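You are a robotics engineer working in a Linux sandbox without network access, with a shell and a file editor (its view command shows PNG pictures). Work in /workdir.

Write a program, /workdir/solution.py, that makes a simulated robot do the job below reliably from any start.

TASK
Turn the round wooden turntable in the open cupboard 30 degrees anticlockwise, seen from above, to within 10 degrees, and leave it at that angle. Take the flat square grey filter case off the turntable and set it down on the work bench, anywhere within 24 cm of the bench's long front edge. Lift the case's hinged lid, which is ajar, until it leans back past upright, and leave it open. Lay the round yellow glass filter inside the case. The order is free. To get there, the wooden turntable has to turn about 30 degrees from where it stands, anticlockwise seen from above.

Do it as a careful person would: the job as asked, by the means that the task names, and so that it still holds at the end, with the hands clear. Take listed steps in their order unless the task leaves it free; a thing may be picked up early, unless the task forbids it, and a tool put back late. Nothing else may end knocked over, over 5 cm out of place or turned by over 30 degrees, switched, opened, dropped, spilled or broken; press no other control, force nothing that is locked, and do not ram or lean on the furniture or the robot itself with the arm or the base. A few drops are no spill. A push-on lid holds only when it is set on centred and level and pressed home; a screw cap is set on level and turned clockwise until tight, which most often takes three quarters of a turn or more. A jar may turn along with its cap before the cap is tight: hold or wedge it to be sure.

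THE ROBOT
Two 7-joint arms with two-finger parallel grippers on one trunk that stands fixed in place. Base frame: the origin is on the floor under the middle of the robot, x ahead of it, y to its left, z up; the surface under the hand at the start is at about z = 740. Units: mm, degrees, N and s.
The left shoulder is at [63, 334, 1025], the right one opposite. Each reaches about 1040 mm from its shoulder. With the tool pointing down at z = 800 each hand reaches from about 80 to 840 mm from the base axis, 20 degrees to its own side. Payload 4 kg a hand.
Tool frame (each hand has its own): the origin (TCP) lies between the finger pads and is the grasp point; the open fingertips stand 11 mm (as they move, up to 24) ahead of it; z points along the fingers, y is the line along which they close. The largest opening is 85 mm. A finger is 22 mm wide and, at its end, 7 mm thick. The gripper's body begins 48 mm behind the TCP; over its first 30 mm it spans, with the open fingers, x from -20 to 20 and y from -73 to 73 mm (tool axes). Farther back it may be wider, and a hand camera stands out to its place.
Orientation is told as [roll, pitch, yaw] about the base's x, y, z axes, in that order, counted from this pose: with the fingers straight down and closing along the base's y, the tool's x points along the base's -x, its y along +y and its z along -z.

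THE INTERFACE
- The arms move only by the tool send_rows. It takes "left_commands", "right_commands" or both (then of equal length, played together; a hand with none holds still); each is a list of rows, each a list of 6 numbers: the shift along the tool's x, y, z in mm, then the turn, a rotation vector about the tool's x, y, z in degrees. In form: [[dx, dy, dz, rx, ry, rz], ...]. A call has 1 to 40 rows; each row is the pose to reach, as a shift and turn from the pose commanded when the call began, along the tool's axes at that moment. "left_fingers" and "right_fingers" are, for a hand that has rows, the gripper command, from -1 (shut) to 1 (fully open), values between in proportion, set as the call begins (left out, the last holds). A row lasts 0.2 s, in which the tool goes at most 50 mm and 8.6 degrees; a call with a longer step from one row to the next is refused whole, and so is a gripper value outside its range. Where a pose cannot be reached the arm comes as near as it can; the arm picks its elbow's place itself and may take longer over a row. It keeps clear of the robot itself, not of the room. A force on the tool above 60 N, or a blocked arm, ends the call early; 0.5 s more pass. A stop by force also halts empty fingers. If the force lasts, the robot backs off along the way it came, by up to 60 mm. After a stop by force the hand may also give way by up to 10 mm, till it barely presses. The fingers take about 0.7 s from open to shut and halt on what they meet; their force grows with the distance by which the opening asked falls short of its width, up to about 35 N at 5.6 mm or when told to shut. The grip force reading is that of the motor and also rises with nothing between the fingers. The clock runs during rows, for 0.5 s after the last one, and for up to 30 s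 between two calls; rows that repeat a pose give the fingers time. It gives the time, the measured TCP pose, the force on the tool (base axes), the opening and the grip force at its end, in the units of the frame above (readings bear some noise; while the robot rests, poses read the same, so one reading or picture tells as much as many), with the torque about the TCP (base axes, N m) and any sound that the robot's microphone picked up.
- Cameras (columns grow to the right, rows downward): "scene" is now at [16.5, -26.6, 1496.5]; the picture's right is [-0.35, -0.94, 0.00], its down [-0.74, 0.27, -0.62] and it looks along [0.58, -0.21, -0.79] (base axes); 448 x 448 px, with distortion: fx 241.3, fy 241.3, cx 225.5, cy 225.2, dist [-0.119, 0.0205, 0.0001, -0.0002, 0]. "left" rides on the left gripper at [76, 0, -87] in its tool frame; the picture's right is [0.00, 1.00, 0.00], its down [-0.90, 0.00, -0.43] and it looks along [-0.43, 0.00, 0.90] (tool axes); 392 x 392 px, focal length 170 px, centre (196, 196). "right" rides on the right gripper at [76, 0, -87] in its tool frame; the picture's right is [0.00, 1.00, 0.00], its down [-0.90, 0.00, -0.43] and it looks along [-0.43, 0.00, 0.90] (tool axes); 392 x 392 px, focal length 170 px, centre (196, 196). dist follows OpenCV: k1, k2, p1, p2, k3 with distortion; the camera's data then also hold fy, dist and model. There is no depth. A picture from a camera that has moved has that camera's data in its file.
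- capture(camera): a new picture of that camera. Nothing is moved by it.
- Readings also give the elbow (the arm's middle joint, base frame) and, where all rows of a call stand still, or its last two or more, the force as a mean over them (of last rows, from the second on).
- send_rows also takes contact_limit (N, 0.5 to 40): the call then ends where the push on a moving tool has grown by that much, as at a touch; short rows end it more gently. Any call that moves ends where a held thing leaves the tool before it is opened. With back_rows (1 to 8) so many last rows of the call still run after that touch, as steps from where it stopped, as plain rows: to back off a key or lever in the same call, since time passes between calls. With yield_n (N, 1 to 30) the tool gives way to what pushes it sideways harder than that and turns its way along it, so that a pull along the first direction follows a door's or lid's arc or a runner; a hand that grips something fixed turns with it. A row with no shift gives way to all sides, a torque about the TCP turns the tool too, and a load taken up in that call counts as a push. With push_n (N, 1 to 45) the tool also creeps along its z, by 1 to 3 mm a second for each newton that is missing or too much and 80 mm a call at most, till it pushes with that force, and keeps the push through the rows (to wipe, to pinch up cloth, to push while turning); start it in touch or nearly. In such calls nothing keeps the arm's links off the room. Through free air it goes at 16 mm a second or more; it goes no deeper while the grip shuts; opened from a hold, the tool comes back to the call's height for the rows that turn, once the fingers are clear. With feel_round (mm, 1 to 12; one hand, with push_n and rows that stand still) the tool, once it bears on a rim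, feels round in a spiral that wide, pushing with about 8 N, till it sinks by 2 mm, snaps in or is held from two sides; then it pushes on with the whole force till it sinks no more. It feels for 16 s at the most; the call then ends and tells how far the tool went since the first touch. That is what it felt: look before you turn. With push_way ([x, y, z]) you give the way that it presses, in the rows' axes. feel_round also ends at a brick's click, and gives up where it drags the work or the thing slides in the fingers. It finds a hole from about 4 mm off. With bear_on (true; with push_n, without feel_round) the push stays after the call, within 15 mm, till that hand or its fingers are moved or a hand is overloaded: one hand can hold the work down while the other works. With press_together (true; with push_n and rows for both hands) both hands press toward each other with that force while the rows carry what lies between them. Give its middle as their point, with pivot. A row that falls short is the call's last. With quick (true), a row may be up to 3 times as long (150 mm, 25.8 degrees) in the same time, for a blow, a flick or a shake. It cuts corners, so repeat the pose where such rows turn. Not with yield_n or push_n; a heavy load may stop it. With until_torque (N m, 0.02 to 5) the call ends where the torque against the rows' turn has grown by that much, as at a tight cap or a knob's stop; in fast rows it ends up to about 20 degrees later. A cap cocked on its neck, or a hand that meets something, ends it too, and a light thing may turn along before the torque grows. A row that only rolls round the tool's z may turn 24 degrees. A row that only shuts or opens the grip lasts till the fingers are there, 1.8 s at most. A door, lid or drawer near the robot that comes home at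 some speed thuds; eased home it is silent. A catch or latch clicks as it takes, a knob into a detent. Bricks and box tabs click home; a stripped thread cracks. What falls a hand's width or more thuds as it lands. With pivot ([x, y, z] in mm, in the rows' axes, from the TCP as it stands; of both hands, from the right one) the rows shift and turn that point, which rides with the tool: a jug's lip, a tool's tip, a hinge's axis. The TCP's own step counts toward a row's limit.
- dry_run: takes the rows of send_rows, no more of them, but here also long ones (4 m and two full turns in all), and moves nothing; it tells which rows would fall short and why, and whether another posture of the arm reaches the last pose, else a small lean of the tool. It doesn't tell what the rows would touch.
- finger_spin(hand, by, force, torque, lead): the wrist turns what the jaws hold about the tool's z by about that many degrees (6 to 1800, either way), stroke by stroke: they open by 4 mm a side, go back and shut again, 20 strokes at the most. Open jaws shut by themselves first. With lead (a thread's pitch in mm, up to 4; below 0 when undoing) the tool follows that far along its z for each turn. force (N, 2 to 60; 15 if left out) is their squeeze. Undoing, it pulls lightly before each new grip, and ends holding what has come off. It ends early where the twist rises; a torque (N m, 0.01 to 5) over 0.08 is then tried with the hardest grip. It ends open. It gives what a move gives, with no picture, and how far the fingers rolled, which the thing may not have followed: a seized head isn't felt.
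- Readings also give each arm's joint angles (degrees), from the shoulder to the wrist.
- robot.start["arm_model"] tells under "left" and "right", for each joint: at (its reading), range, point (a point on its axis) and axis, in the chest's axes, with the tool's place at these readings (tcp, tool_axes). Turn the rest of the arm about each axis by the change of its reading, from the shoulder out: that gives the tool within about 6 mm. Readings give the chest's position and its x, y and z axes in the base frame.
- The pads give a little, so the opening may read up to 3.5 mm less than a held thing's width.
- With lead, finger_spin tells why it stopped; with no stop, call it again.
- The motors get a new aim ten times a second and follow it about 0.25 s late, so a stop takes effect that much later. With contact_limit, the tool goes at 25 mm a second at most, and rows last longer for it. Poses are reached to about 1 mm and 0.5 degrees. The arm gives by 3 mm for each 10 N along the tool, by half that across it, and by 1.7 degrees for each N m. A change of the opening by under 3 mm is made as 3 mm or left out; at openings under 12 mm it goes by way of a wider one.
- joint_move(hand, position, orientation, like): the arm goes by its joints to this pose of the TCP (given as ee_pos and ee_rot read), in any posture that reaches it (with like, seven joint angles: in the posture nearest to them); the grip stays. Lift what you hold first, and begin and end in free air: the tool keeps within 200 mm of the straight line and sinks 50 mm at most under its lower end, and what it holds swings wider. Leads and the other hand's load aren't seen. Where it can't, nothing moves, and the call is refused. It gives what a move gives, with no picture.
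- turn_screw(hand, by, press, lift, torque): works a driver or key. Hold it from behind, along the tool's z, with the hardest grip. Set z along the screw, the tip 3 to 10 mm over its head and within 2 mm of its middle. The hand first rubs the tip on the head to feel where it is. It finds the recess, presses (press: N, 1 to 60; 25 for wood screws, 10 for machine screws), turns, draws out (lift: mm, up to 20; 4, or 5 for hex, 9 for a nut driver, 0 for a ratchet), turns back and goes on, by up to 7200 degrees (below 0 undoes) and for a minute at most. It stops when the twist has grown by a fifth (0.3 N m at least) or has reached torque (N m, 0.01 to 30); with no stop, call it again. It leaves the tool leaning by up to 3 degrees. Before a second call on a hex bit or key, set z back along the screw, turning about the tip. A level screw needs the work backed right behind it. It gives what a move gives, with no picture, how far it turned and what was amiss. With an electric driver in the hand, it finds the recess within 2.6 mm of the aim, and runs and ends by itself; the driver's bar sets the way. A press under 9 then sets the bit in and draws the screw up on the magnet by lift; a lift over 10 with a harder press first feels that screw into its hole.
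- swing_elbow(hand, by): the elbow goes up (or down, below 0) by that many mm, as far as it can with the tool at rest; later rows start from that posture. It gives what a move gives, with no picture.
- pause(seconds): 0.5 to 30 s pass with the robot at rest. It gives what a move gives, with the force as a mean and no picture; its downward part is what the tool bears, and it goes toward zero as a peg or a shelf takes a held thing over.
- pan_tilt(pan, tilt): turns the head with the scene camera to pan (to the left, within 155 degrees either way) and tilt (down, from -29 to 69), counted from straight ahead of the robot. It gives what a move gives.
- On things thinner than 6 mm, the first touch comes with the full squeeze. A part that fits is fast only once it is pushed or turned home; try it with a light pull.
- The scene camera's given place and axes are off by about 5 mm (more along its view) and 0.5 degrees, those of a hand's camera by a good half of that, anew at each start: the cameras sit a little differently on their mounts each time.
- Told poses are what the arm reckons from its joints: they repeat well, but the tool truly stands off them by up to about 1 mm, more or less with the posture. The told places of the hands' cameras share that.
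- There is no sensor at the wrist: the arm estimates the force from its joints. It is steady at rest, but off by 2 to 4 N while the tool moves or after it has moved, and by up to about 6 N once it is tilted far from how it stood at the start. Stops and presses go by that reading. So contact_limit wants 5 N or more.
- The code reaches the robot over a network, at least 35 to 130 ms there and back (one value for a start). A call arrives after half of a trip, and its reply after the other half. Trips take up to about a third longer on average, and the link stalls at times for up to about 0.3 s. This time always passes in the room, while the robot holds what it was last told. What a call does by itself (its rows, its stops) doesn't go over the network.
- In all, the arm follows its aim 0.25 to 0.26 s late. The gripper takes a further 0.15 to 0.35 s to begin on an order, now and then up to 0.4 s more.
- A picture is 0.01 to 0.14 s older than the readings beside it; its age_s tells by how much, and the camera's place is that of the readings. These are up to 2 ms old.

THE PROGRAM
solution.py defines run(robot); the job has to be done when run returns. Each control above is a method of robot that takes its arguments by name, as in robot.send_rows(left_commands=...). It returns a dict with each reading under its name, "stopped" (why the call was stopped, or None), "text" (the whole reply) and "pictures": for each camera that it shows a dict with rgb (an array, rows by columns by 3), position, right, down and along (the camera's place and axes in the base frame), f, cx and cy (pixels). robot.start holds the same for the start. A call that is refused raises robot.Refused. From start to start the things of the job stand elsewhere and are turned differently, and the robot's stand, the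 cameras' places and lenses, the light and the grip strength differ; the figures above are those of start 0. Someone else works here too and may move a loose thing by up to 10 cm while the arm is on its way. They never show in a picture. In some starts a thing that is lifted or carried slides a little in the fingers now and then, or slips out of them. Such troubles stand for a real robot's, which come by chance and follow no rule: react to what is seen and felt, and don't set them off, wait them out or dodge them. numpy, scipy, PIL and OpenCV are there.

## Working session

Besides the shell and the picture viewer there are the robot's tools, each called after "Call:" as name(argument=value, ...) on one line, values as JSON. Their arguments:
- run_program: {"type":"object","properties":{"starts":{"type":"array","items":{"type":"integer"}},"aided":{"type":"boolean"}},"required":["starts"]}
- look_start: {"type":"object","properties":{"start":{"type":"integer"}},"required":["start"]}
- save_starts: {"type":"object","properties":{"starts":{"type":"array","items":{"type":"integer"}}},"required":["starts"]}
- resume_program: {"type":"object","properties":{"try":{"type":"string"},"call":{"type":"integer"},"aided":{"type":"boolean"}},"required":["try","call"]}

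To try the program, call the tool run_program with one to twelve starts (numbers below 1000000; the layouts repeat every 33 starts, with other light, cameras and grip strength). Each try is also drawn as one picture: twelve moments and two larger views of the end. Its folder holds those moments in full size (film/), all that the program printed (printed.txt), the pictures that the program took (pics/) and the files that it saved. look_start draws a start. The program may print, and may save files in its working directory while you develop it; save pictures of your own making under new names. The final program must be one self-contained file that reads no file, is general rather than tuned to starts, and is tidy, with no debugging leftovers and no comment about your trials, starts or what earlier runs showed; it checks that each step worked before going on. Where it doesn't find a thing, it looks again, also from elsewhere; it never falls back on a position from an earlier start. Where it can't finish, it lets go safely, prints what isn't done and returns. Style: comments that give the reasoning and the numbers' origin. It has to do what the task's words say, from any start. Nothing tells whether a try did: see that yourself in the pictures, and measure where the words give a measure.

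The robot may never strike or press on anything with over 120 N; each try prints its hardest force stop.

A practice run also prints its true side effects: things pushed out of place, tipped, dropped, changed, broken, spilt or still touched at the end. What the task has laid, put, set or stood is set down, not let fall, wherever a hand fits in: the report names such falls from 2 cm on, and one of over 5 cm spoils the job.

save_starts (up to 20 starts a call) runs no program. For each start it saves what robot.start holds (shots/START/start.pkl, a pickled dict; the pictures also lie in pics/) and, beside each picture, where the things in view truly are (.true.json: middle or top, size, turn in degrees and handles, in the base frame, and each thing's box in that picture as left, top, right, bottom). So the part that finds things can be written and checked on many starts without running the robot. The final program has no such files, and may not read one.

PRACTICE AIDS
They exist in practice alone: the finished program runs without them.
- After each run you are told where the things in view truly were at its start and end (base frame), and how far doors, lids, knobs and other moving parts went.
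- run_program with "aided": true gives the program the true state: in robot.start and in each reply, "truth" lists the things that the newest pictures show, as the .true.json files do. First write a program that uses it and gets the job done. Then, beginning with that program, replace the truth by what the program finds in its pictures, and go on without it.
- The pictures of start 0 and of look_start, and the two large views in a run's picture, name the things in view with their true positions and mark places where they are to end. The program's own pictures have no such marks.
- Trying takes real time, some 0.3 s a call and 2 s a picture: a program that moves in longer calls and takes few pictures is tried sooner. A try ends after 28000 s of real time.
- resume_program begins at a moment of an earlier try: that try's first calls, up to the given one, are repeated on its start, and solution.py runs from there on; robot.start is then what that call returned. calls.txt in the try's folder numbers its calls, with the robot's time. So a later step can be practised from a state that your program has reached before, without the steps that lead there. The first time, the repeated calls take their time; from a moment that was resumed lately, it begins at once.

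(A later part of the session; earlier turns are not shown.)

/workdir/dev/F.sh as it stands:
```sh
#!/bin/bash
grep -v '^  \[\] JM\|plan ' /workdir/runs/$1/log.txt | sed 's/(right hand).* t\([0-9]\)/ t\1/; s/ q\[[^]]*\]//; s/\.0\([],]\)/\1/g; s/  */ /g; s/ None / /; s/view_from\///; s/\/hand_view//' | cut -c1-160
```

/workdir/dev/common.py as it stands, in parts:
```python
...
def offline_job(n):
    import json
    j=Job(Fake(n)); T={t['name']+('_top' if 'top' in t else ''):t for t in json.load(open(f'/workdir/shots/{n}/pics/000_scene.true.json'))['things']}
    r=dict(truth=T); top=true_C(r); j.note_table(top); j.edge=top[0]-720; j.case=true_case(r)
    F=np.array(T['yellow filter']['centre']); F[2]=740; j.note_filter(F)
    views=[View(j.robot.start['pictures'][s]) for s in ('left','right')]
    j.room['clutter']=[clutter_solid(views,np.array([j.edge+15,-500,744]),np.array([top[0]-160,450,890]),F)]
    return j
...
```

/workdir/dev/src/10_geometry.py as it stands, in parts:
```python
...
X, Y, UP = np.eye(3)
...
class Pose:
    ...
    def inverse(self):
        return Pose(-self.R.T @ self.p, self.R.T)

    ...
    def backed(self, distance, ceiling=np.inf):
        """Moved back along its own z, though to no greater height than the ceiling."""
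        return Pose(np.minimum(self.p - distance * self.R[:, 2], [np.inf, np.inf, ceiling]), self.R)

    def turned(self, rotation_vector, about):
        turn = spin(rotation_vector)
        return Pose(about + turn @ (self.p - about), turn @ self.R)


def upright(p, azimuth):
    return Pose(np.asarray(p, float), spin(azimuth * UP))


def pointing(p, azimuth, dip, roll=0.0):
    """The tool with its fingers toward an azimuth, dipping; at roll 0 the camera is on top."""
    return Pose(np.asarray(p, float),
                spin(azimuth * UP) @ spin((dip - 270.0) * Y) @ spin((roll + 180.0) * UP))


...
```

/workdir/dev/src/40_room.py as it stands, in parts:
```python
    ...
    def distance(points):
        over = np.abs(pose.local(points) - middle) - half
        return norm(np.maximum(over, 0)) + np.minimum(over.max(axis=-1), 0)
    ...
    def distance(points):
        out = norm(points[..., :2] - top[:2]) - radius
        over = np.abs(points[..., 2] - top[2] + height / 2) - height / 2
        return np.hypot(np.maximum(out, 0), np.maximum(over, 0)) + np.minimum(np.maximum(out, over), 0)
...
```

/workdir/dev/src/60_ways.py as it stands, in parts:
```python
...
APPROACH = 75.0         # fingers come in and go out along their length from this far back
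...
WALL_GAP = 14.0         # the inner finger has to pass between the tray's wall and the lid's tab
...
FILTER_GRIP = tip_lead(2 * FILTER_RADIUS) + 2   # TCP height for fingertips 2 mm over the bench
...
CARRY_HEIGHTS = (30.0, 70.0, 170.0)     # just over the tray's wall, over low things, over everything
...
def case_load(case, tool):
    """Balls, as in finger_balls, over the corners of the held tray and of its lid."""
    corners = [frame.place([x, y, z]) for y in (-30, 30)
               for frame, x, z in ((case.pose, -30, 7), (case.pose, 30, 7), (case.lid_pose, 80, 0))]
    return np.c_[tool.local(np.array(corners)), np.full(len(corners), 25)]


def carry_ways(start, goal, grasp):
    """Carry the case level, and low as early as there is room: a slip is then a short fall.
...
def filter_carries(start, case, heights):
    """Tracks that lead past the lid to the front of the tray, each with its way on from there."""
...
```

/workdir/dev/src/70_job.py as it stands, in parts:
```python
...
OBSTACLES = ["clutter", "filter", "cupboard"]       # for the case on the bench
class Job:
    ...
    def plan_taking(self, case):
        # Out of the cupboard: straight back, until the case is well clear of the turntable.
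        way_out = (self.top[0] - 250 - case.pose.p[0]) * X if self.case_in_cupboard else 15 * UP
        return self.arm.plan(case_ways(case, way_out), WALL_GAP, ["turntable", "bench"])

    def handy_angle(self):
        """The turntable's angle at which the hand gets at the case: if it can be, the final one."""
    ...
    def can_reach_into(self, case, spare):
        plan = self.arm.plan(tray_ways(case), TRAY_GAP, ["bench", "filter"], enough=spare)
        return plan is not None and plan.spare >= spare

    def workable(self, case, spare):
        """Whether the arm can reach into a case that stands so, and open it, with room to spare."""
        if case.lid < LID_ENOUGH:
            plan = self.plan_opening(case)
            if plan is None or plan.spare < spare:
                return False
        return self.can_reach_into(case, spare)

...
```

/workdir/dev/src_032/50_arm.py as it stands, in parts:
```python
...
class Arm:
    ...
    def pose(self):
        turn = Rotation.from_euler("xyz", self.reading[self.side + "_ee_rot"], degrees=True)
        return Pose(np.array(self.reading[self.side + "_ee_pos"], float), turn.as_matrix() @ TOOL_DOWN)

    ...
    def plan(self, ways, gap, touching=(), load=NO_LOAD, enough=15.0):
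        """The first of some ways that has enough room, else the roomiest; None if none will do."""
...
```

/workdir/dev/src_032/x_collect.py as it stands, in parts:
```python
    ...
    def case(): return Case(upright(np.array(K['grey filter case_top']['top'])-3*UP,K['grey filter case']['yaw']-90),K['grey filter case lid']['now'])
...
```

```bash
cd /workdir && dev/F.sh 033_start139 | tail -95
```

```text
 [46] travel t219.8 [ 395.6 -284.9 828.8] gap 85.2 F[-1.8, -1.1, -0.3] 
PIC 17 find_case/look_for_case 
 [51] search_case Case([ 338.3 -200.8 740. ] f-91.5 l122.1) 0.73 
PIC 18 find_case/look_for_case 
 [56] search_case Case([ 338.1 -200.8 740. ] f-91.6 l122.1) 0.73 
PIC 19 attempt/lay_filter/filter_inside 
 [56] find_filter [ 251.1 -287.8 743. ] 0.00 
PIC 20 find_filter/<genexpr>/views/head_views 
 [56] find_filter [356.7 40.7 740. ] 0.84 
 [57] travel t245.6 [356.5 40.5 859.5] gap 85.2 F[0.8, -0.2, 0.5] 
PIC 21 attempt/lay_filter/take_filter 
 [57] find_filter [345.7 40.7 740. ] 0.93 
 [57] feel t249.4 [345.4 40.9 790. ] gap 85.2 F[1, -1.4, 0.6] 
PIC 22 attempt/lay_filter/take_filter 
 [57] find_filter [346.7 39.7 740. ] 0.93 
 [57] feel t251.5 [346.9 39.5 759.9] gap 85.2 F[1.7, 0.5, 1.9] 
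PIC 23 attempt/lay_filter/take_filter 
 [57] find_filter [345.7 38.7 740. ] 0.94 
 [57] feel t252.6 [346.1 39.2 760.2] gap 85.2 F[1.2, 0.2, 1.2] 
 [57] feel t254.9 [346.1 39.2 760.2] gap 62.4 F[1, -0.3, 0.2] 
 [58] feel t260.1 [345.5 38.9 931. ] gap 62.4 F[0.2, -0.7, -2.4] 
 [58] feel stopped in row 14 t263.7 [ 386.4 -205.8 929.9] gap 0.0 F[-0.8, -0.6, 0] 
 [58] feel t265.3 [ 386.1 -206.2 929.6] gap 70.3 F[-0.2, -0.1, -0.1] 
 [58] feel t267.1 [ 386.1 -205.3 1030.4] gap 70.3 F[0.1, -1.5, -1.3] 
laying the filter in the case: stopped in row 14 (right hand): the held thing left the tool; the commanded pose is now the measured one
 [58] feel t268.6 [ 386.1 -205.3 1030.3] gap 85.2 F[-0.1, -1.5, -1.3] 
 [58] travel t273.2 [ 394.7 -287.5 829. ] gap 85.2 F[-0.7, -0.8, -1] 
PIC 24 find_case/look_for_case 
 [63] search_case Case([ 334.5 -200.1 740. ] f-91.2 l121.4) 0.72 
PIC 25 attempt/lay_filter/filter_inside 
 [63] find_filter [ 389.5 -184.1 743. ] 0.65 
PIC 26 find_filter/<genexpr>/views/head_views 
 [63] find_filter [ 407.3 -194. 740. ] 0.76 
 [64] travel t291.6 [ 406.9 -193.8 860. ] gap 85.2 F[-0.5, -0.6, -1.2] 
PIC 27 attempt/lay_filter/take_filter 
 [64] find_filter [ 379.3 -188. 740. ] 0.56 
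 [64] feel t295.6 [ 379.8 -188.4 789.9] gap 85.2 F[1.3, 0.3, -0.1] 
PIC 28 attempt/lay_filter/take_filter 
 [64] find_filter [ 375.3 -189. 740. ] 0.47 
 [64] feel t296.6 [ 379.6 -188.3 789.6] gap 85.2 F[1.2, 0.2, -0.2] 
 [64] feel t298.3 [ 379.1 -188.7 890.1] gap 85.2 F[0.9, -0.4, -2.4] 
laying the filter in the case: the filter is not under the hand
 [64] travel t310.1 [ 392.5 -286.4 829.1] gap 85.2 F[-2.1, -1.2, -1.8] 
PIC 29 find_case/look_for_case 
 [69] search_case Case([ 336. -200.2 740. ] f-90.7 l127.4) 0.71 
PIC 30 attempt/lay_filter/filter_inside 
 [69] find_filter [ 391. -185.2 743. ] 0.70 
PIC 31 find_filter/<genexpr>/views/head_views 
 [69] find_filter [ 407.3 -194. 740. ] 0.75 
 [69] travel t328.5 [ 407.2 -193.8 859.6] gap 85.2 F[0.8, -1.6, -1.6] 
PIC 32 attempt/lay_filter/take_filter 
 [70] find_filter [ 380.3 -189. 740. ] 0.53 
 [70] feel t332.3 [ 380.2 -189.2 790.1] gap 85.2 F[0.4, -1, 0] 
PIC 33 attempt/lay_filter/take_filter 
 [70] find_filter [ 375.3 -189. 740. ] 0.49 
 [70] feel t333.5 [ 380.3 -189.3 790.3] gap 85.2 F[0.4, -0.9, -0.2] 
 [70] feel t335.1 [ 380.6 -189.7 890.5] gap 85.2 F[0, -0.1, -1.7] 
laying the filter in the case: the filter is not under the hand
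 [70] travel t346.6 [ 394.1 -285.9 829.2] gap 85.2 F[-1.2, -0.6, -2.1] 
PIC 34 find_case/look_for_case 
 [74] search_case Case([ 335.6 -200.6 740. ] f-90.9 l127.4) 0.72 
PIC 35 attempt/lay_filter/filter_inside 
 [75] find_filter [ 390.6 -184.6 743. ] 0.69 
PIC 36 find_filter/<genexpr>/views/head_views 
 [75] find_filter [ 407.3 -194. 740. ] 0.75 
 [75] travel t364.9 [ 406.9 -194.5 859.9] gap 85.2 F[0.9, -2.5, -1.3] 
PIC 37 attempt/lay_filter/take_filter 
 [75] find_filter [ 380.3 -188. 740. ] 0.57 
 [75] feel t368.7 [ 380.6 -187.1 789.9] gap 85.2 F[1, -1.5, 0.8] 
PIC 38 attempt/lay_filter/take_filter 
 [75] find_filter [ 375.3 -189. 740. ] 0.50 
 [75] feel t370.9 [ 376.4 -190.5 763.7] gap 86.9 F[-0.1, -2.7, 8.9] 
PIC 39 attempt/lay_filter/take_filter 
 [75] find_filter [ 381.3 -184. 740. ] 0.65 
 [75] feel t371.9 [ 376.4 -190.6 763.5] gap 86.9 F[-0.2, -2.7, 8.7] 
 [75] feel stopped in row 3 t373.0 [ 375.7 -189.6 806. ] gap 85.2 F[1.8, 0.2, -2] 
laying the filter in the case: the filter is no longer where it was
 [75] travel t384.2 [ 393.8 -286.9 828.7] gap 85.2 F[-1.1, 0.5, -1.2] 
PIC 40 find_case/look_for_case 
 [80] search_case Case([ 336.2 -192.4 740. ] f-88.4 l129.2) 0.74 
PIC 41 attempt/lay_filter/filter_inside 
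 [81] find_filter [ 422.2 -183.4 743. ] 0.54 
PIC 42 find_filter/<genexpr>/views/head_views 
 [81] find_filter [ 415.3 -188.7 740. ] 0.78 
 [83] travel t404.5 [ 415. -188.2 859.2] gap 85.2 F[-0.4, -1.8, -0.8] 
PIC 43 attempt/lay_filter/take_filter 
 [83] find_filter [ 394.3 -183.7 740. ] 0.67 
 [83] feel t408.3 [ 394.7 -184.1 790. ] gap 85.2 F[0.3, 0.3, 1] 
PIC 44 attempt/lay_filter/take_filter 
 [84] find_filter [ 383.3 -184.7 740. ] 0.63 
 [84] feel t409.3 [ 394.8 -184. 790.5] gap 85.2 F[0.3, 0.2, 1.1] 
 [84] feel t410.9 [ 394.3 -184.1 891.5] gap 85.2 F[-0.5, 0.1, -2.2] 
laying the filter in the case: the filter is no longer where it was
 [84] travel t418.7 [ 318.1 -249.8 1019.6] gap 85.2 F[0.5, -0.3, -1] 
Not done: laying the filter in the case
```

View /workdir/runs/033_start139/film.png

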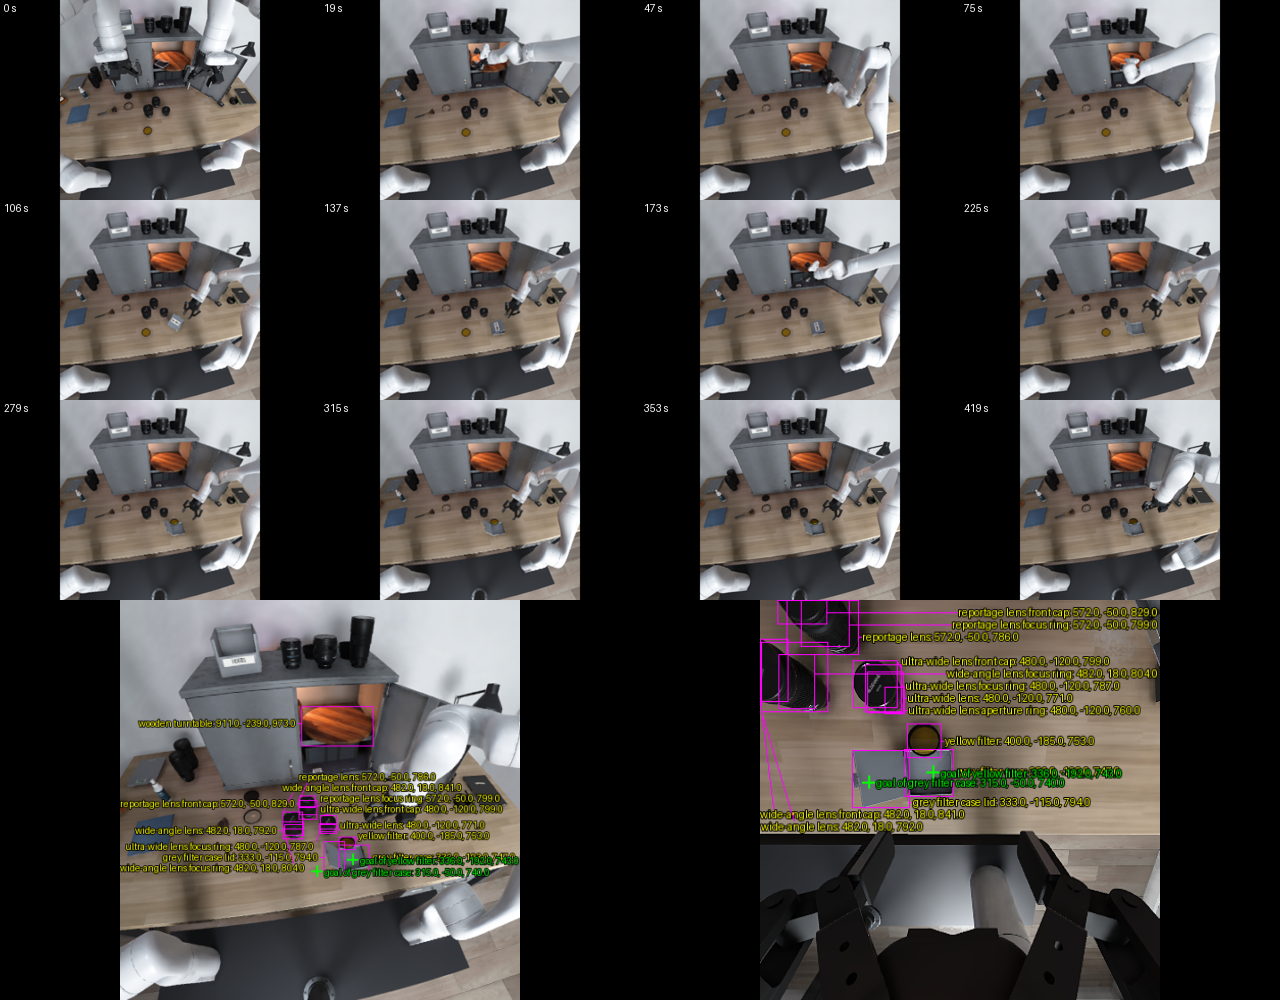

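```bash
cd /workdir && cat dev/u9.py; python dev/u9.py 033_start139 25,27,28,39,41,43; dev/F.sh 033_start139 | sed -n 14,75p
```

```text
import sys; sys.path.insert(0,'dev')
from common import *
run=sys.argv[1]; idx=list(map(int,sys.argv[2].split(',')))
R=list(records(run)); ims=[]
for i in idx:
    im=Image.fromarray(np.asarray(R[i]['pic']['rgb'],np.uint8)); ImageDraw.Draw(im).text((3,3),f"{i} {R[i]['tag']}",fill=(0,255,255)); ims.append(im)
sheet(ims,min(len(ims),4))
 [1] travel t22.5 [ 675.6 -223.7 1072.8] gap 85.2 F[0.2, -1, 0.3] 
PIC 2 look_at_table 
 [2] fit_turntable [ 907.8 -239.8 983. ] 1.42 
 [6] search_case Case([ 836. -134.7 983. ] f135.1 l24.8) 0.75 
 [6] grain_direction 17.50 60.50 
 [6] look_at_table True turned 0.0
 [6] handy_angle 30.00 
 [6] feel t28.9 [ 675.5 -223.8 1073.2] gap 45.1 F[0.5, -1, -0.3] 
 [6] travel t33.2 [ 673.2 -205.7 972.6] gap 45.1 F[-2.7, -1.6, -1.9] 
 [6] feel t36.8 [ 745.1 -226.3 973.1] gap 45.1 F[-4.7, -1.2, -2.1] 
 [6] feel t39.5 [ 745.1 -226.5 972.5] gap 21.1 F[-2.8, -1, -1] 
 [6] feel t42.1 [ 759.4 -306.9 972.6] gap 21.1 F[-5.9, 0, -0.8] 
 [6] feel t44.2 [ 759.9 -309.1 973.7] gap 44.9 F[-2.1, -2.9, 0] 
 [6] feel t45.8 [ 687.7 -329. 974.4] gap 44.9 F[-1.6, -1.6, -0.3] 
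 [6] feel t47.3 [ 687.8 -329. 974. ] gap 84.7 F[-2.3, -0.8, -0.2] 
 [7] travel t55.8 [ 657.7 -219.7 1073.1] gap 84.7 F[0.5, -1.9, -0.8] 
PIC 3 look_at_table 
 [7] fit_turntable [ 907.7 -238.4 983. ] 1.38 
 [11] search_case Case([ 793.3 -186.3 983. ] f165.1 l24.8) 0.87 
 [11] grain_direction 47.50 33.60 
 [11] look_at_table True turned 30.0
 [18] plan_carrying Case([ 338. -200. 740.] f-90.0 l25.0) Plan([ 604.2 -201.2 1030.8] z[ 0.8 -0.2 -0.5] sp10) 
 [18] feel t68.4 [ 657.6 -220.1 1072.7] gap 13.7 F[0.5, -1.5, -0.5] 
 [18] travel t70.5 [ 604.4 -201.5 1030.6] gap 13.7 F[0.7, -1.7, -0.1] 
 [18] feel t72.2 [ 672.3 -200.8 1030.7] gap 13.7 F[-1.6, -2.3, 0.1] 
PIC 4 take_case/confirm_case 
 [18] confirm_case Case([ 792.8 -187.8 983. ] f164.6 l25.1) 
 [18] feel t75.1 [ 709.2 -211.9 1030.4] gap 13.7 F[-2.2, 0.2, -0.6] 
PIC 5 take_case/confirm_case 
 [18] confirm_case Case([ 793.4 -187.2 983. ] f165.4 l25.0) 
 [18] feel t78.2 [ 747.5 -222.3 1008.8] gap 13.7 F[-2.4, -1.1, 0.4] 
PIC 6 take_case/confirm_case 
 [19] confirm_case Case([ 793.2 -187.2 983. ] f165.1 l24.7) 
 [19] feel t80.0 [ 748.4 -222.7 1009.4] gap 2.9 F[-1.5, -0.9, -0.4] 
 [19] feel t81.4 [ 748.6 -222.7 1024.2] gap 2.9 F[0, -0.8, -1.9] 
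 [19] feel stopped in row 40 t90.2 [ 383.1 -232.4 880.8] gap 0.0 F[-1.8, -2.5, 1.3] 
 [19] feel t91.5 [ 383.1 -232.4 881. ] gap 13.9 F[-1.8, -2.6, 1.3] 
 [19] feel t93.1 [ 382.5 -299.1 917.4] gap 13.9 F[-1.7, -1.4, -1.3] 
setting the case on the bench: stopped in row 40 (right hand): the held thing left the tool; the commanded pose is now the measured one
 [19] feel t95.0 [ 383.1 -297.8 917.1] gap 84.7 F[-1.1, -2.4, -1.2] 
 [19] travel t98.0 [ 397.6 -282.6 829.1] gap 84.7 F[-3.5, -1.4, -0.1] 
PIC 7 find_case/look_for_case 
 [23] search_case Case([ 384.1 -196.9 740. ] f-47.4 l26.2) 0.81 
 [25] feel t105.8 [ 397.3 -282.6 829.2] gap 38.4 F[-3.5, -1.6, -0.1] 
 [25] travel t108.4 [ 415.1 -230.2 885.9] gap 38.4 F[-0.2, -1.8, -0.5] 
PIC 8 straighten_case/confirm_case 
 [25] confirm_case Case([ 384.2 -197.6 740. ] f-46.9 l25.2) 
 [25] feel t109.8 [ 424.7 -242.2 863.5] gap 38.4 F[0.2, 0.8, -0.2] 
 [25] feel t112.3 [ 425.2 -240.9 819.2] gap 38.4 F[0.1, -0.1, 0.2] 
 [25] feel t113.8 [ 418.8 -234.8 814. ] gap 38.4 F[1.8, -1.8, 0.5] 
 [25] feel t115.0 [ 418.9 -234.5 814.2] gap 24.0 F[1, -1.7, 1.7] 
 [25] feel t118.0 [ 338.3 -244.3 823.7] gap 24.0 F[0.6, -1.2, -2] 
 [25] feel t119.5 [ 338.3 -244.4 823.5] gap 38.4 F[0.5, -1.4, -1.5] 
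 [25] feel t121.1 [ 338.2 -239.8 897.8] gap 38.4 F[0.7, -0.4, -2.5] 
 [25] feel t122.8 [ 338.1 -239.7 897.4] gap 84.7 F[0.5, -0.9, -2.3] 
 [25] travel t128.8 [ 397.4 -285.8 829.1] gap 84.7 F[-0.8, -0.9, -0.5] 
PIC 9 find_case/look_for_case 
 [30] search_case Case([ 338.5 -198.6 740. ] f-90.7 l30.5) 0.76 
 [32] plan_carrying Case([ 338.5 -198.6 740. ] f-90.7 l30.5) Plan([ 382.6 -312.5 795.3] z[ 0. 0.9 -0.5] sp18) 
 [32] feel t136.6 [ 397.5 -285.7 829.3] gap 14.4 F[-0.7, -0.8, -0.5] 
 [32] travel t141.3 [ 382.5 -312.8 794.7] gap 14.4 F[-2.3, -2.7, -0.1] 
 [32] feel t142.1 [ 382.8 -312.9 788.4] gap 14.4 F[-1.1, -3.9, 1.5] 
```

View /workdir/v/a.png

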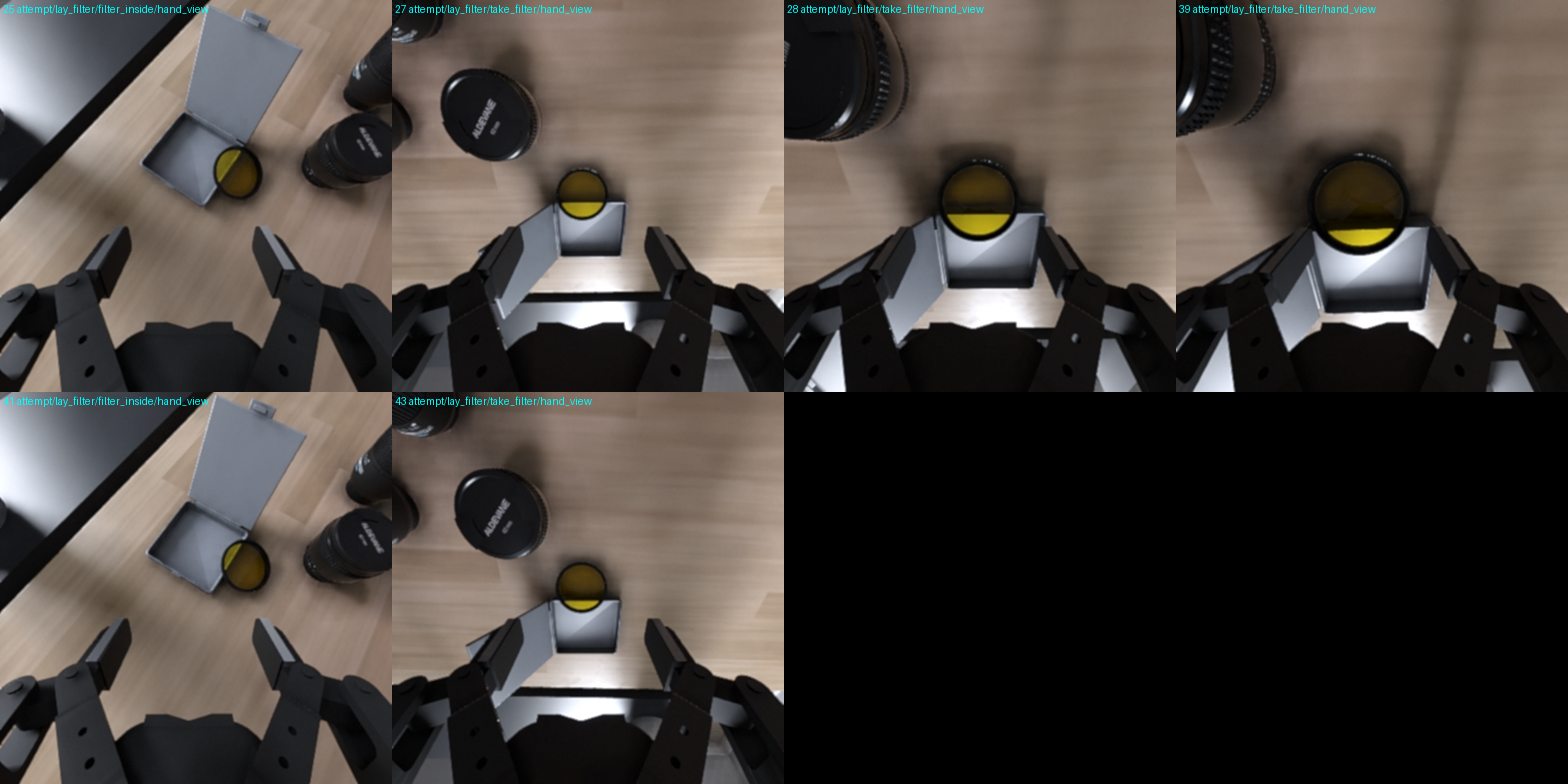

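```bash
cd /workdir && cat dev/t_plan4.py dev/src/x_fdrop.py dev/mkresume.py; for s in 146 147 148 155 163 164 132 135 143; do echo $s $(dev/F.sh 033_start$s | grep -A1 'gap 6[23]' | grep 'gap 6[23]' | sed -n 2p); done; grep -n . runs/033_start139/calls.txt | sed -n 112,128p | cut -c1-150
```

```text
import os; os.environ['OMP_NUM_THREADS']=os.environ['OPENBLAS_NUM_THREADS']='1'
exec(open('/workdir/dev/common.py').read())
from multiprocessing import Pool
def carry(j):
    taking=j.plan_taking(j.case)
    if not taking: return 'NO TAKE'
    grasp = j.case.pose.inverse() @ taking.way[3]
    load = case_load(j.case,taking.way[3])
    try: goal,plan=j.plan_carrying(taking.way,grasp,load)
    except Trouble as e: return 'NO CARRY az %.0f'%azimuth_of(taking.way[3].R[:,2])
    C=np.array([(w@grasp.inverse()).p for w in plan.way[5:]]); k=np.argmax(np.abs(np.diff(C[:,2]))<.01)
    return f'az {azimuth_of(taking.way[3].R[:,2]):.0f}>{azimuth_of(plan.way[-1].R[:,2]):.0f} sp {taking.spare:.0f}>{plan.spare:.0f} y {goal.pose.p[1]:.0f} f {goal.facing:.0f} via {C[k].astype(int)}'
def one(n):
    t=time.time(); j=offline_job(n); j.arm.reading=dict(j.arm.reading); j.arm.reading['right_joint angles']=[-15,27,-56,111,-73,-45,70]
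    a=j.handy_angle(); j.case=replace(j.case,pose=j.case.pose.turned(a*UP,j.top))
    return f'{n} a{a:.0f} {carry(j)} t{time.time()-t:.0f}'
if __name__=='__main__':
    with Pool(2) as p: print('\n'.join(p.map(one,[int(a) for a in sys.argv[1:]] or range(33),1)))

_run3 = run
def run(robot):
    seed=int(np.asarray(robot.start['pictures']['scene']['rgb']).sum()); rg=np.random.default_rng(seed+1); S={}
    cf=Job.carry_filter
    def cf2(j,h):
        way=cf(j,h)
        if S: return way
        S['x']=1; a=j.arm; d=rg.uniform(18,75); t=rg.uniform(-60,60)
        P=way[1].shifted(d*spin(t*UP)@unit(way[0].p-way[1].p)); a.follow([way[0],P]); print('FDROP',j.case.pose.local(P.p))
        a.grip(75); a.grip(0); raise Trouble('injected filter loss')
    Job.carry_filter=cf2
    _run3(robot)
"""mkresume.py RUN LAYOUT x y [extra.py]: solution.py that goes on from the end of a QUICK injection run."""
import sys,subprocess,base64,zlib; sys.path.insert(0,'dev')
from common import *
run,n=sys.argv[1],int(sys.argv[2]); R=list(records(run)); j=offline_job(n)
st=j.robot.start; st={k:v for k,v in st.items() if k!='truth'}; st['pictures']={k:st['pictures'][k] for k in ('left','right')}
for p in st['pictures'].values(): p['rgb']=cv2.imencode('.jpg',np.asarray(p['rgb'],np.uint8),[1,92])[1].tobytes()
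import re; g=float(re.search(r'grain_direction (\S+)',open(f'runs/{run}/log.txt').read())[1])
blob=base64.b64encode(zlib.compress(pickle.dumps(dict(st=st,mount=[m.tolist() for m in R[-1]['mount']],top=j.top.tolist(),F=j.filter.tolist(),g=g,at=list(map(float,sys.argv[3:5]))))))
subprocess.run('dev/build.sh dbg',shell=True)
open('solution.py','a').write(f'''
import pickle,zlib,base64
_B=pickle.loads(zlib.decompress(base64.b64decode({blob!r})))
for _p in _B['st']['pictures'].values(): _p['rgb']=cv2.imdecode(np.frombuffer(_p['rgb'],np.uint8),1)
_K=Kinematics.__init__
Kinematics.__init__=lambda s,start,side:_K(s,start if 'arm_model' in start else _B['st'],side)
def _survey(j):
    print('arm_model' in j.robot.start)
    j.mount=Pose(*map(np.array,_B['mount'])); top=np.array(_B['top']); j.note_table(top); j.edge=top[0]-720; j.note_filter(np.array(_B['F']))
    j.room['idle arm']=j.idle_arm.solids(); j.first_grain,j.turned=_B['g'],30
    j.room['clutter']=[clutter_solid([View(p) for p in _B['st']['pictures'].values()],np.array([j.edge+15,-500,744]),np.array([top[0]-160,450,890]),j.filter)]
    j.note_case(Case(upright([*_B['at'],740],165),25)); j.fallen=True
Job.survey=_survey
'''+(open(sys.argv[5]).read() if len(sys.argv)>5 else ''))
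146 [51] feel t226.0 [328.5 79.6 790.1] gap 63.4 F[-0.3, 0.8, -1.2]
147 [38] feel t190.8 [321.9 81.8 790. ] gap 63.2 F[-0.5, 0.3, -0.3]
148
155 [47] feel t205.5 [220.4 21.5 790.2] gap 63.3 F[-1.8, 0.9, -0.6]
163
164 [77] feel t339.0 [358.9 62.9 790.7] gap 63.9 F[-0.1, 0.7, -2.5]
132
135 [42] feel t224.1 [336.9 114.6 791.1] gap 63.2 F[-0.8, 0.7, -0.6]
143 [42] feel t195.5 [283.2 67.7 930.2] gap 62.8 F[0.3, -0.3, -1.3]
112:112 260.1 s send_rows
113:113 263.7 s send_rows
114:114 265.3 s send_rows
115:115 267.1 s send_rows
116:116 268.6 s send_rows
117:117 270.9 s joint_move
118:118 273.2 s joint_move
119:119 273.3 s capture
120:120 278.9 s capture
121:121 280.0 s pan_tilt
122:122 280.1 s capture
123:123 283.4 s joint_move
124:124 286.1 s joint_move
125:125 288.9 s joint_move
126:126 291.6 s joint_move
127:127 291.7 s capture
128:128 295.6 s send_rows
```

```bash
cd /workdir && cat > dev/t_goal.py <<'E'
import os; os.environ['OMP_NUM_THREADS']=os.environ['OPENBLAS_NUM_THREADS']='1'
exec(open('/workdir/dev/common.py').read())
from multiprocessing import Pool
def one(n):
    j=offline_job(n); j.arm.reading=dict(j.arm.reading); j.arm.reading['right_joint angles']=[-15,27,-56,111,-73,-45,70]
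    a=j.handy_angle(); j.case=replace(j.case,pose=j.case.pose.turned(a*UP,j.top))
    taking=j.plan_taking(j.case).way; grasp=j.case.pose.inverse()@taking[3]; load=case_load(j.case,taking[3]); out=[f'layout {n} F {j.filter}']
    for y in (-140,-170,-200,-230,-260,-290,-320):
        place=np.array([j.edge+150,y,740]); row=f'{y} d{j.room.distance(place[None],OBSTACLES)[0]:.0f} r{int(j.can_reach_into(replace(j.case,pose=upright(place,180)),4))}:'
        for f in (60,75,90,105,120,135,150,180,-150,-135,-120,-105,-90,-75):
            goal=replace(j.case,pose=upright(place,f)); down=goal.pose@grasp
            p=j.arm.plan([[down,down.backed(APPROACH)]],WALL_GAP,['bench'],load)
            if not(p and p.spare>10): s='s%d'%(p.spare if p else 0)
            elif not j.can_reach_into(goal,4): s='r'
            elif not j.workable(goal,4): s='o'
            else:
                p=j.arm.plan((taking+c for c in carry_ways(taking[-1]@grasp.inverse(),goal.pose,grasp)),WALL_GAP,['turntable','bench'],load,10)
                tr,_=next(filter_carries(pointing(j.filter+FILTER_GRIP*UP,0,90),replace(goal,lid=118),CARRY_HEIGHTS))
                s=f'OK{tr[0].p[2]-760:.0f}' if p else 'c'
            row+=f' {f}:{s}'
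        out.append(row)
    return '\n'.join(out)
with Pool(2) as p: print('\n'.join(p.map(one,[int(a) for a in sys.argv[1:]],1)))
E
time python dev/t_goal.py 7 0
```

```text
layout 7 F [346.  39. 740.]
-140 d103 r1: 60:s0 75:s0 90:o 105:OK30 120:OK30 135:s0 150:s0 180:s0 -150:s0 -135:s0 -120:s0 -105:s8 -90:OK170 -75:r
-170 d112 r1: 60:s0 75:s6 90:o 105:OK30 120:r 135:s0 150:s0 180:s0 -150:s0 -135:s0 -120:s0 -105:o -90:OK170 -75:OK170
-200 d125 r1: 60:s0 75:o 90:o 105:OK30 120:OK30 135:s0 150:s0 180:s0 -150:s0 -135:s0 -120:s0 -105:o -90:OK170 -75:s0
-230 d141 r1: 60:s0 75:o 90:OK30 105:OK30 120:OK30 135:s0 150:s0 180:s0 -150:s0 -135:s0 -120:s1 -105:o -90:OK170 -75:s0
-260 d162 r0: 60:s0 75:o 90:OK30 105:OK30 120:s2 135:s0 150:s0 180:s0 -150:s0 -135:s0 -120:s8 -105:o -90:OK170 -75:s0
-290 d183 r0: 60:s0 75:o 90:OK30 105:OK30 120:s0 135:s0 150:s0 180:s0 -150:s0 -135:s0 -120:OK70 -105:o -90:OK170 -75:s0
-320 d206 r0: 60:s0 75:o 90:OK30 105:OK30 120:s0 135:s0 150:s0 180:s0 -150:s0 -135:s3 -120:r -105:r -90:o -75:s0
layout 0 F [250.  65. 740.]
-140 d123 r1: 60:s0 75:s0 90:o 105:OK30 120:OK30 135:s0 150:s0 180:s0 -150:s0 -135:s0 -120:s0 -105:s8 -90:OK170 -75:s5
-170 d137 r1: 60:s0 75:s7 90:o 105:OK30 120:OK30 135:s0 150:s0 180:s0 -150:s0 -135:s0 -120:s0 -105:o -90:OK170 -75:s0
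-200 d156 r1: 60:s0 75:o 90:o 105:OK30 120:OK30 135:s0 150:s0 180:s0 -150:s0 -135:s0 -120:s0 -105:o -90:OK170 -75:s0
-230 d177 r1: 60:s0 75:o 90:OK30 105:OK30 120:OK30 135:s0 150:s0 180:s0 -150:s0 -135:s0 -120:s1 -105:OK30 -90:OK170 -75:s0
-260 d199 r0: 60:s0 75:o 90:OK30 105:OK30 120:s2 135:s0 150:s0 180:s0 -150:s0 -135:s0 -120:s8 -105:OK30 -90:OK170 -75:s0
-290 d224 r0: 60:s0 75:o 90:OK30 105:o 120:s0 135:s0 150:s0 180:s0 -150:s0 -135:s0 -120:OK30 -105:OK30 -90:OK170 -75:s0
-320 d249 r0: 60:s0 75:o 90:OK30 105:o 120:s0 135:s0 150:s0 180:s0 -150:s0 -135:s3 -120:r -105:r -90:r -75:s0
real	0m50.212s
user	1m26.713s
sys	0m0.127s
```

```bash
cd /workdir && time python dev/t_plan4.py
```

```text
0 a30 az -15>-90 sp 48>15 y -230 f 90 via [ 643 -231  770] t1
1 a30 az -15>-90 sp 52>15 y -260 f 90 via [ 693 -280  770] t1
2 a30 az -15>-90 sp 52>15 y -230 f 90 via [ 643 -183  770] t2
3 a30 az -15>-90 sp 52>15 y -260 f 90 via [ 693 -232  770] t1
4 a30 az -15>-90 sp 52>15 y -260 f 90 via [ 693 -280  770] t1
5 a30 az -15>-90 sp 48>15 y -230 f 90 via [ 643 -231  770] t1
6 a30 az -15>-90 sp 48>15 y -230 f 90 via [ 643 -231  770] t1
7 a30 az -15>-90 sp 38>12 y -230 f 90 via [ 643 -278  770] t1
8 a30 az -15>-90 sp 48>15 y -230 f 90 via [ 643 -231  770] t1
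9 a30 az -15>-90 sp 52>15 y -230 f 90 via [ 643 -183  770] t1
10 a30 az -15>-90 sp 52>15 y -230 f 90 via [ 643 -183  770] t1
11 a30 az -15>-90 sp 38>12 y -230 f 90 via [ 643 -278  770] t1
12 a30 az -15>-90 sp 52>15 y -260 f 90 via [ 693 -280  770] t1
13 a30 az -15>-90 sp 48>15 y -230 f 90 via [ 643 -231  770] t1
14 a30 az 39>-75 sp 32>13 y -230 f 105 via [ 644 -161  910] t2
15 a30 az 48>-75 sp 28>12 y -230 f 105 via [ 644 -158  910] t2
16 a-15 az 30>-60 sp 15>10 y -140 f -150 via [ 644 -187  910] t6
17 a30 az -15>-90 sp 38>13 y -230 f 90 via [ 643 -278  770] t1
18 a30 az -15>-90 sp 52>15 y -230 f 90 via [ 643 -183  770] t1
19 a30 az -15>-90 sp 52>15 y -230 f 90 via [ 643 -183  770] t1
20 a30 az -15>-90 sp 48>15 y -230 f 90 via [ 643 -231  770] t1
21 a30 az -15>-90 sp 52>15 y -260 f 90 via [ 693 -232  770] t1
22 a30 az -15>-90 sp 52>15 y -230 f 90 via [ 643 -183  770] t1
23 a30 az 26>-60 sp 16>11 y -140 f -150 via [ 644 -161  910] t6
24 a30 az -15>-90 sp 52>15 y -260 f 90 via [ 693 -232  770] t1
25 a30 az -15>-90 sp 38>13 y -230 f 90 via [ 643 -278  770] t1
26 a30 az -15>-90 sp 52>15 y -260 f 90 via [ 693 -232  770] t1
27 a30 az -15>-90 sp 52>15 y -260 f 90 via [ 694 -185  770] t1
28 a30 az -15>-90 sp 48>15 y -230 f 90 via [ 643 -231  770] t1
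29 a30 az -15>-90 sp 38>13 y -230 f 90 via [ 643 -278  770] t1
30 a30 az -15>-90 sp 48>15 y -230 f 90 via [ 643 -231  770] t1
31 a30 az 35>-75 sp 31>13 y -260 f 105 via [ 694 -166  910] t2
32 a30 az -26>-60 sp 35>15 y -140 f -150 via [ 547 -243  770] t5
real	0m30.114s
user	0m55.867s
sys	0m0.255s
```

```bash
cd /workdir && grep -n 'handy_angle' -A75 runs/033_start143/log.txt | grep -v PIC | awk '{$1="";print}' | cut -c1-130 | uniq -c | head -60; grep 'edge' runs/033*/log.txt | awk '{print $1,$4}' | tr '\n' ' '
```

```text
      1  [6] handy_angle 30.00
      1  [6] plan Plan([ 673.1 -206.9 973. ] z[ 1. -0.3 -0. ] q[ 23. 53. -13. 120. -45. -92. 103.] sp24)
      1  [6] feel None t28.8 [ 662.7 -207.5 1073. ] gap 45.2 F[-1.5, 0.8, -0.3] q[-22. 26. -57. 113. -71. -41. 71.]
      1  [] JM [ 680. -256. 979.] like [ 1. 40. -35. 116. -58. -67. 87.] off [-0. 0. -0. 0. -0. -0. 0.] dt 2.0
      1  [] JM [ 673. -207. 973.] like [ 23. 53. -13. 120. -45. -92. 103.] off [-0. 0. -0. -0. -0. -0. 0.] dt 2.1
      1  [6] travel None t32.9 [ 673.2 -206.6 972.9] gap 45.2 F[-2.9, -0.9, -1.1] q[ 23. 53. -14. 120. -46. -92. 103.]
      1  [6] feel None t36.7 [ 745.5 -226. 973. ] gap 45.2 F[-2.6, 0.7, -0.3] q[ 18. 54. -10. 110. -39. -82. 106.]
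      1  [6] feel None t38.8 [ 745.2 -225.8 972.6] gap 21.2 F[-2.4, 1.2, -0.2] q[ 18. 54. -11. 110. -39. -83. 107.]
      1  [6] feel None t41.4 [ 759.6 -309.2 972.7] gap 21.2 F[-2.9, 1.5, -0.5] q[ -8. 53. 2. 114. 25. -79. 83.]
      1  [6] feel None t43.5 [ 760.4 -309.5 972.9] gap 44.8 F[-0.3, 0.4, 1.8] q[ -8. 53. 2. 114. 24. -78. 83.]
      1  [6] feel None t45.0 [ 687.1 -329.3 973. ] gap 44.8 F[-0.5, 1.0, 0.1] q[-12. 51. 2. 127. 29. -89. 87.]
      1  [6] plan Plan([ 658. -220.5 1073. ] z[ 0.9 0. -0.5] q[-27. 28. -63. 114. -69. -42. 71.] sp50)
      1  [6] feel None t46.5 [ 687.4 -329.2 973.2] gap 84.8 F[-0.5, 1.0, 0.3] q[-12. 51. 2. 127. 29. -89. 87.]
      1  [] JM [ 670. -266. 985.] like [ -6. 44. -6. 132. 15. -79. 84.] off [ 2. -0. 2. 0. 0. -0. -1.] dt 1.6
      1  [] JM [ 649. -256. 955.] like [-11. 39. -24. 134. -6. -62. 82.] off [-2. 1. -3. -0. -1. -0. 2.] dt 1.9
      1  [] JM [ 674. -278. 1014.] like [-19. 33. -43. 124. -38. -52. 77.] off [-1. 0. -1. -0. -0. 0. 1.] dt 2.4
      1  [] JM [ 658. -221. 1073.] like [-27. 28. -63. 114. -69. -42. 71.] off [ 2. -2. 5. 0. 1. 3. -2.] dt 2.3
      1  [7] travel None t54.7 [ 657.7 -220.4 1072.7] gap 84.8 F[-0.9, -0.9, -0.2] q[-25. 26. -58. 114. -69. -39. 69.]
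      1  [7] fit_turntable [ 908.2 -240.4 983. ] 1.47
      1  [12] search_case Case([ 793.5 -186.9 983. ] f165.6 l24.8) 0.85
      1  [12] grain_direction 48.00 36.19
      1  [12] look_at_table True turned 30.5
      1  [12] plan Plan([ 604.7 -202.8 1030.8] z[ 0.8 -0.2 -0.5] q[ -1. 27. -47. 120. -76. -62. 53.] sp37)
      2  [12] plan None
      1  [12] plan Plan([ 275.9 -169.9 790.1] z[-0. 0. -1.] q[ -1. 38. -51. 137. -118. -33. 34.] sp3)
      1  [13] plan None
      1  [13] plan Plan([ 275.9 -139.9 790.1] z[-0. 0. -1.] q[ 4. 39. -51. 134. -120. -35. 32.] sp10)
      1  [13] plan Plan([ 290.5 -165.3 766. ] z[-0. -0.9 -0.5] q[ 53. 66. -15. 94. -146. -86. 0.] sp18)
      1  [13] plan Plan([305. -93.9 826.8] z[-0. -0.9 -0.4] q[ 50. 69. -28. 77. 38. 109. 89.] sp2)
      1  [14] plan Plan([ 301. -154.8 766. ] z[-0.2 -0.8 -0.5] q[ 50. 67. -8. 85. -157. -90. 5.] sp17)
      1  [14] plan None
      1  [14] plan Plan([ 283.1 -178.3 766. ] z[ 0.2 -0.8 -0.5] q[ 59. 64. -15. 105. -139. -79. -3.] sp18)
      1  [14] plan Plan([ 278.6 -105.6 826.8] z[ 0.2 -0.9 -0.4] q[ 53. 68. -36. 90. -135. -106. 83.] sp9)
      1  [14] plan Plan([ 262.4 -157.5 790.1] z[-0. 0. -1.] q[ 3. 38. -52. 138. -117. -33. 44.] sp2)
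      1  [14] plan Plan([ 381.5 -234.7 766. ] z[-0. 0.9 -0.5] q[-63. 77. -49. 118. -4. 32. 124.] sp18)
      1  [14] plan Plan([ 367. -306.1 826.8] z[-0. 0.9 -0.4] q[ -84. 102. -86. 113. -139. -64. -15.] sp15)
      1  [15] plan Plan([ 396.1 -260.1 790.1] z[ 0. -0. -1.] q[-10. 35. -29. 124. 34. 29. 89.] sp13)
      1  [17] plan Plan([ 604.7 -202.8 1030.8] z[ 0.8 -0.2 -0.5] q[ -2. 28. -50. 119. -75. -64. 52.] sp10)
      1  [17] plan_carrying Case([ 336. -200. 740.] f-90.0 l25.0) Plan([ 604.7 -202.8 1030.8] z[ 0.8 -0.2 -0.5] q[ -2. 28. -50. 119. -75. 
      1  [17] feel None t67.4 [ 657.6 -220.7 1072.9] gap 13.6 F[-0.7, -0.7, 0.5] q[-25. 26. -58. 114. -69. -40. 69.]
      1  [] JM [ 605. -203. 1031.] like [ -2. 28. -50. 119. -75. -64. 52.] off [-1. 1. -2. 0. 0. -1. 0.] dt 2.1
      1  [17] travel None t69.5 [ 604.4 -202.5 1030.8] gap 13.6 F[-0.1, 0.2, 0.7] q[ -4. 29. -52. 119. -75. -65. 52.]
      1  [17] feel None t71.2 [ 672.8 -203.6 1030.5] gap 13.6 F[-1.7, 0.9, -0.4] q[ -4. 34. -48. 109. -73. -61. 59.]
      1  [18] confirm_case Case([ 793.5 -187.8 983. ] f165.6 l24.7)
      1  [18] feel None t73.8 [ 710.7 -214. 1031. ] gap 13.6 F[-1.4, -0.7, 1.1] q[ -6. 37. -47. 104. -72. -58. 63.]
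      1  [18] confirm_case Case([ 793.4 -187.4 983. ] f165.6 l25.1)
      1  [18] feel None t76.6 [ 748. -222.4 1008.6] gap 13.6 F[-2.6, -0.1, 0.7] q[ -6. 42. -45. 99. -68. -57. 65.]
      1  [18] confirm_case Case([ 793.2 -187.2 983. ] f165.6 l25.0)
      1  [18] feel None t78.2 [ 747.8 -222.4 1008.7] gap 3.2 F[-2.6, -0.2, 0.8] q[ -6. 42. -45. 99. -68. -57. 64.]
      1  [18] feel None t79.4 [ 747.7 -222.7 1024. ] gap 2.8 F[-2.2, -0.4, -2.1] q[ -6. 41. -45. 98. -70. -56. 67.]
      1  [18] feel None t89.5 [ 381.1 -234.9 790.7] gap 2.8 F[0.6, -0.3, -0.2] q[-72. 92. -71. 119. 38. 40. 79.]
      1  [18] feel stopped in row 8 (right hand): the force on the tool changed by as much as was asked; the commanded pose now lies on th
      1  [18] lower -0.37
      1  [18] feel None t93.5 [ 382. -234.6 765.7] gap 14.0 F[-0.5, 0.1, 1.5] q[-72. 94. -69. 118. 40. 39. 81.]
      1  [18] feel None t95.1 [ 382. -300.9 802. ] gap 14.0 F[1.1, 0.4, -1.2] q[-79. 91. -74. 113. 34. 53. 85.]
      1  [18] plan Plan([ 395.6 -285.1 829.4] z[-0.4 0.5 -0.8] q[-43. 55. -46. 101. 6. 63. 123.] sp47)
      1  [18] feel None t96.9 [ 381.7 -300.2 802.1] gap 85.2 F[0.6, 0.0, -0.7] q[-79. 91. -74. 113. 34. 53. 85.]
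      1  [] JM [ 374. -307. 804.] like [-58. 64. -62. 110. 25. 56. 99.] off [ 0. -0. 0. 0. -0. -0. 0.] dt 2.2
      1  [] JM [ 377. -311. 795.] like [-57. 63. -56. 109. 20. 53. 115.] off [-0. 0. -0. 0. 1. -0. -0.] dt 1.6
      1  [] JM [ 396. -285. 829.] like [-43. 55. -46. 101. 6. 63. 123.] off [-0. 0. -0. -0. 0. 0. -0.] dt 1.4
runs/033_start132/log.txt: 190.00 runs/033_start132/log.txt: 188.00 runs/033_start132/log.txt: 190.00 runs/033_start135/log.txt: 238.00 runs/033_start135/log.txt: 238.00 runs/033_start135/log.txt: 236.00 runs/033_start139/log.txt: 186.00 runs/033_start139/log.txt: 188.00 runs/033_start139/log.txt: 188.00 runs/033_start143/log.txt: 182.00 runs/033_start143/log.txt: 186.00 runs/033_start143/log.txt: 186.00 runs/033_start146/log.txt: 190.00 runs/033_start146/log.txt: 190.00 runs/033_start146/log.txt: 192.00 runs/033_start147/log.txt: 194.00 runs/033_start147/log.txt: 190.00 runs/033_start147/log.txt: 192.00 runs/033_start148/log.txt: 186.00 runs/033_start148/log.txt: 192.00 runs/033_start148/log.txt: 190.00 runs/033_start155/log.txt: 188.00 runs/033_start155/log.txt: 190.00 runs/033_start155/log.txt: 194.00 runs/033_start163/log.txt: 236.00 runs/033_start163/log.txt: 240.00 runs/033_start163/log.txt: 238.00 runs/033_start164/log.txt: 192.00 runs/033_start164/log.txt: 188.00 runs/033_start164/log.txt: 190.00 
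```

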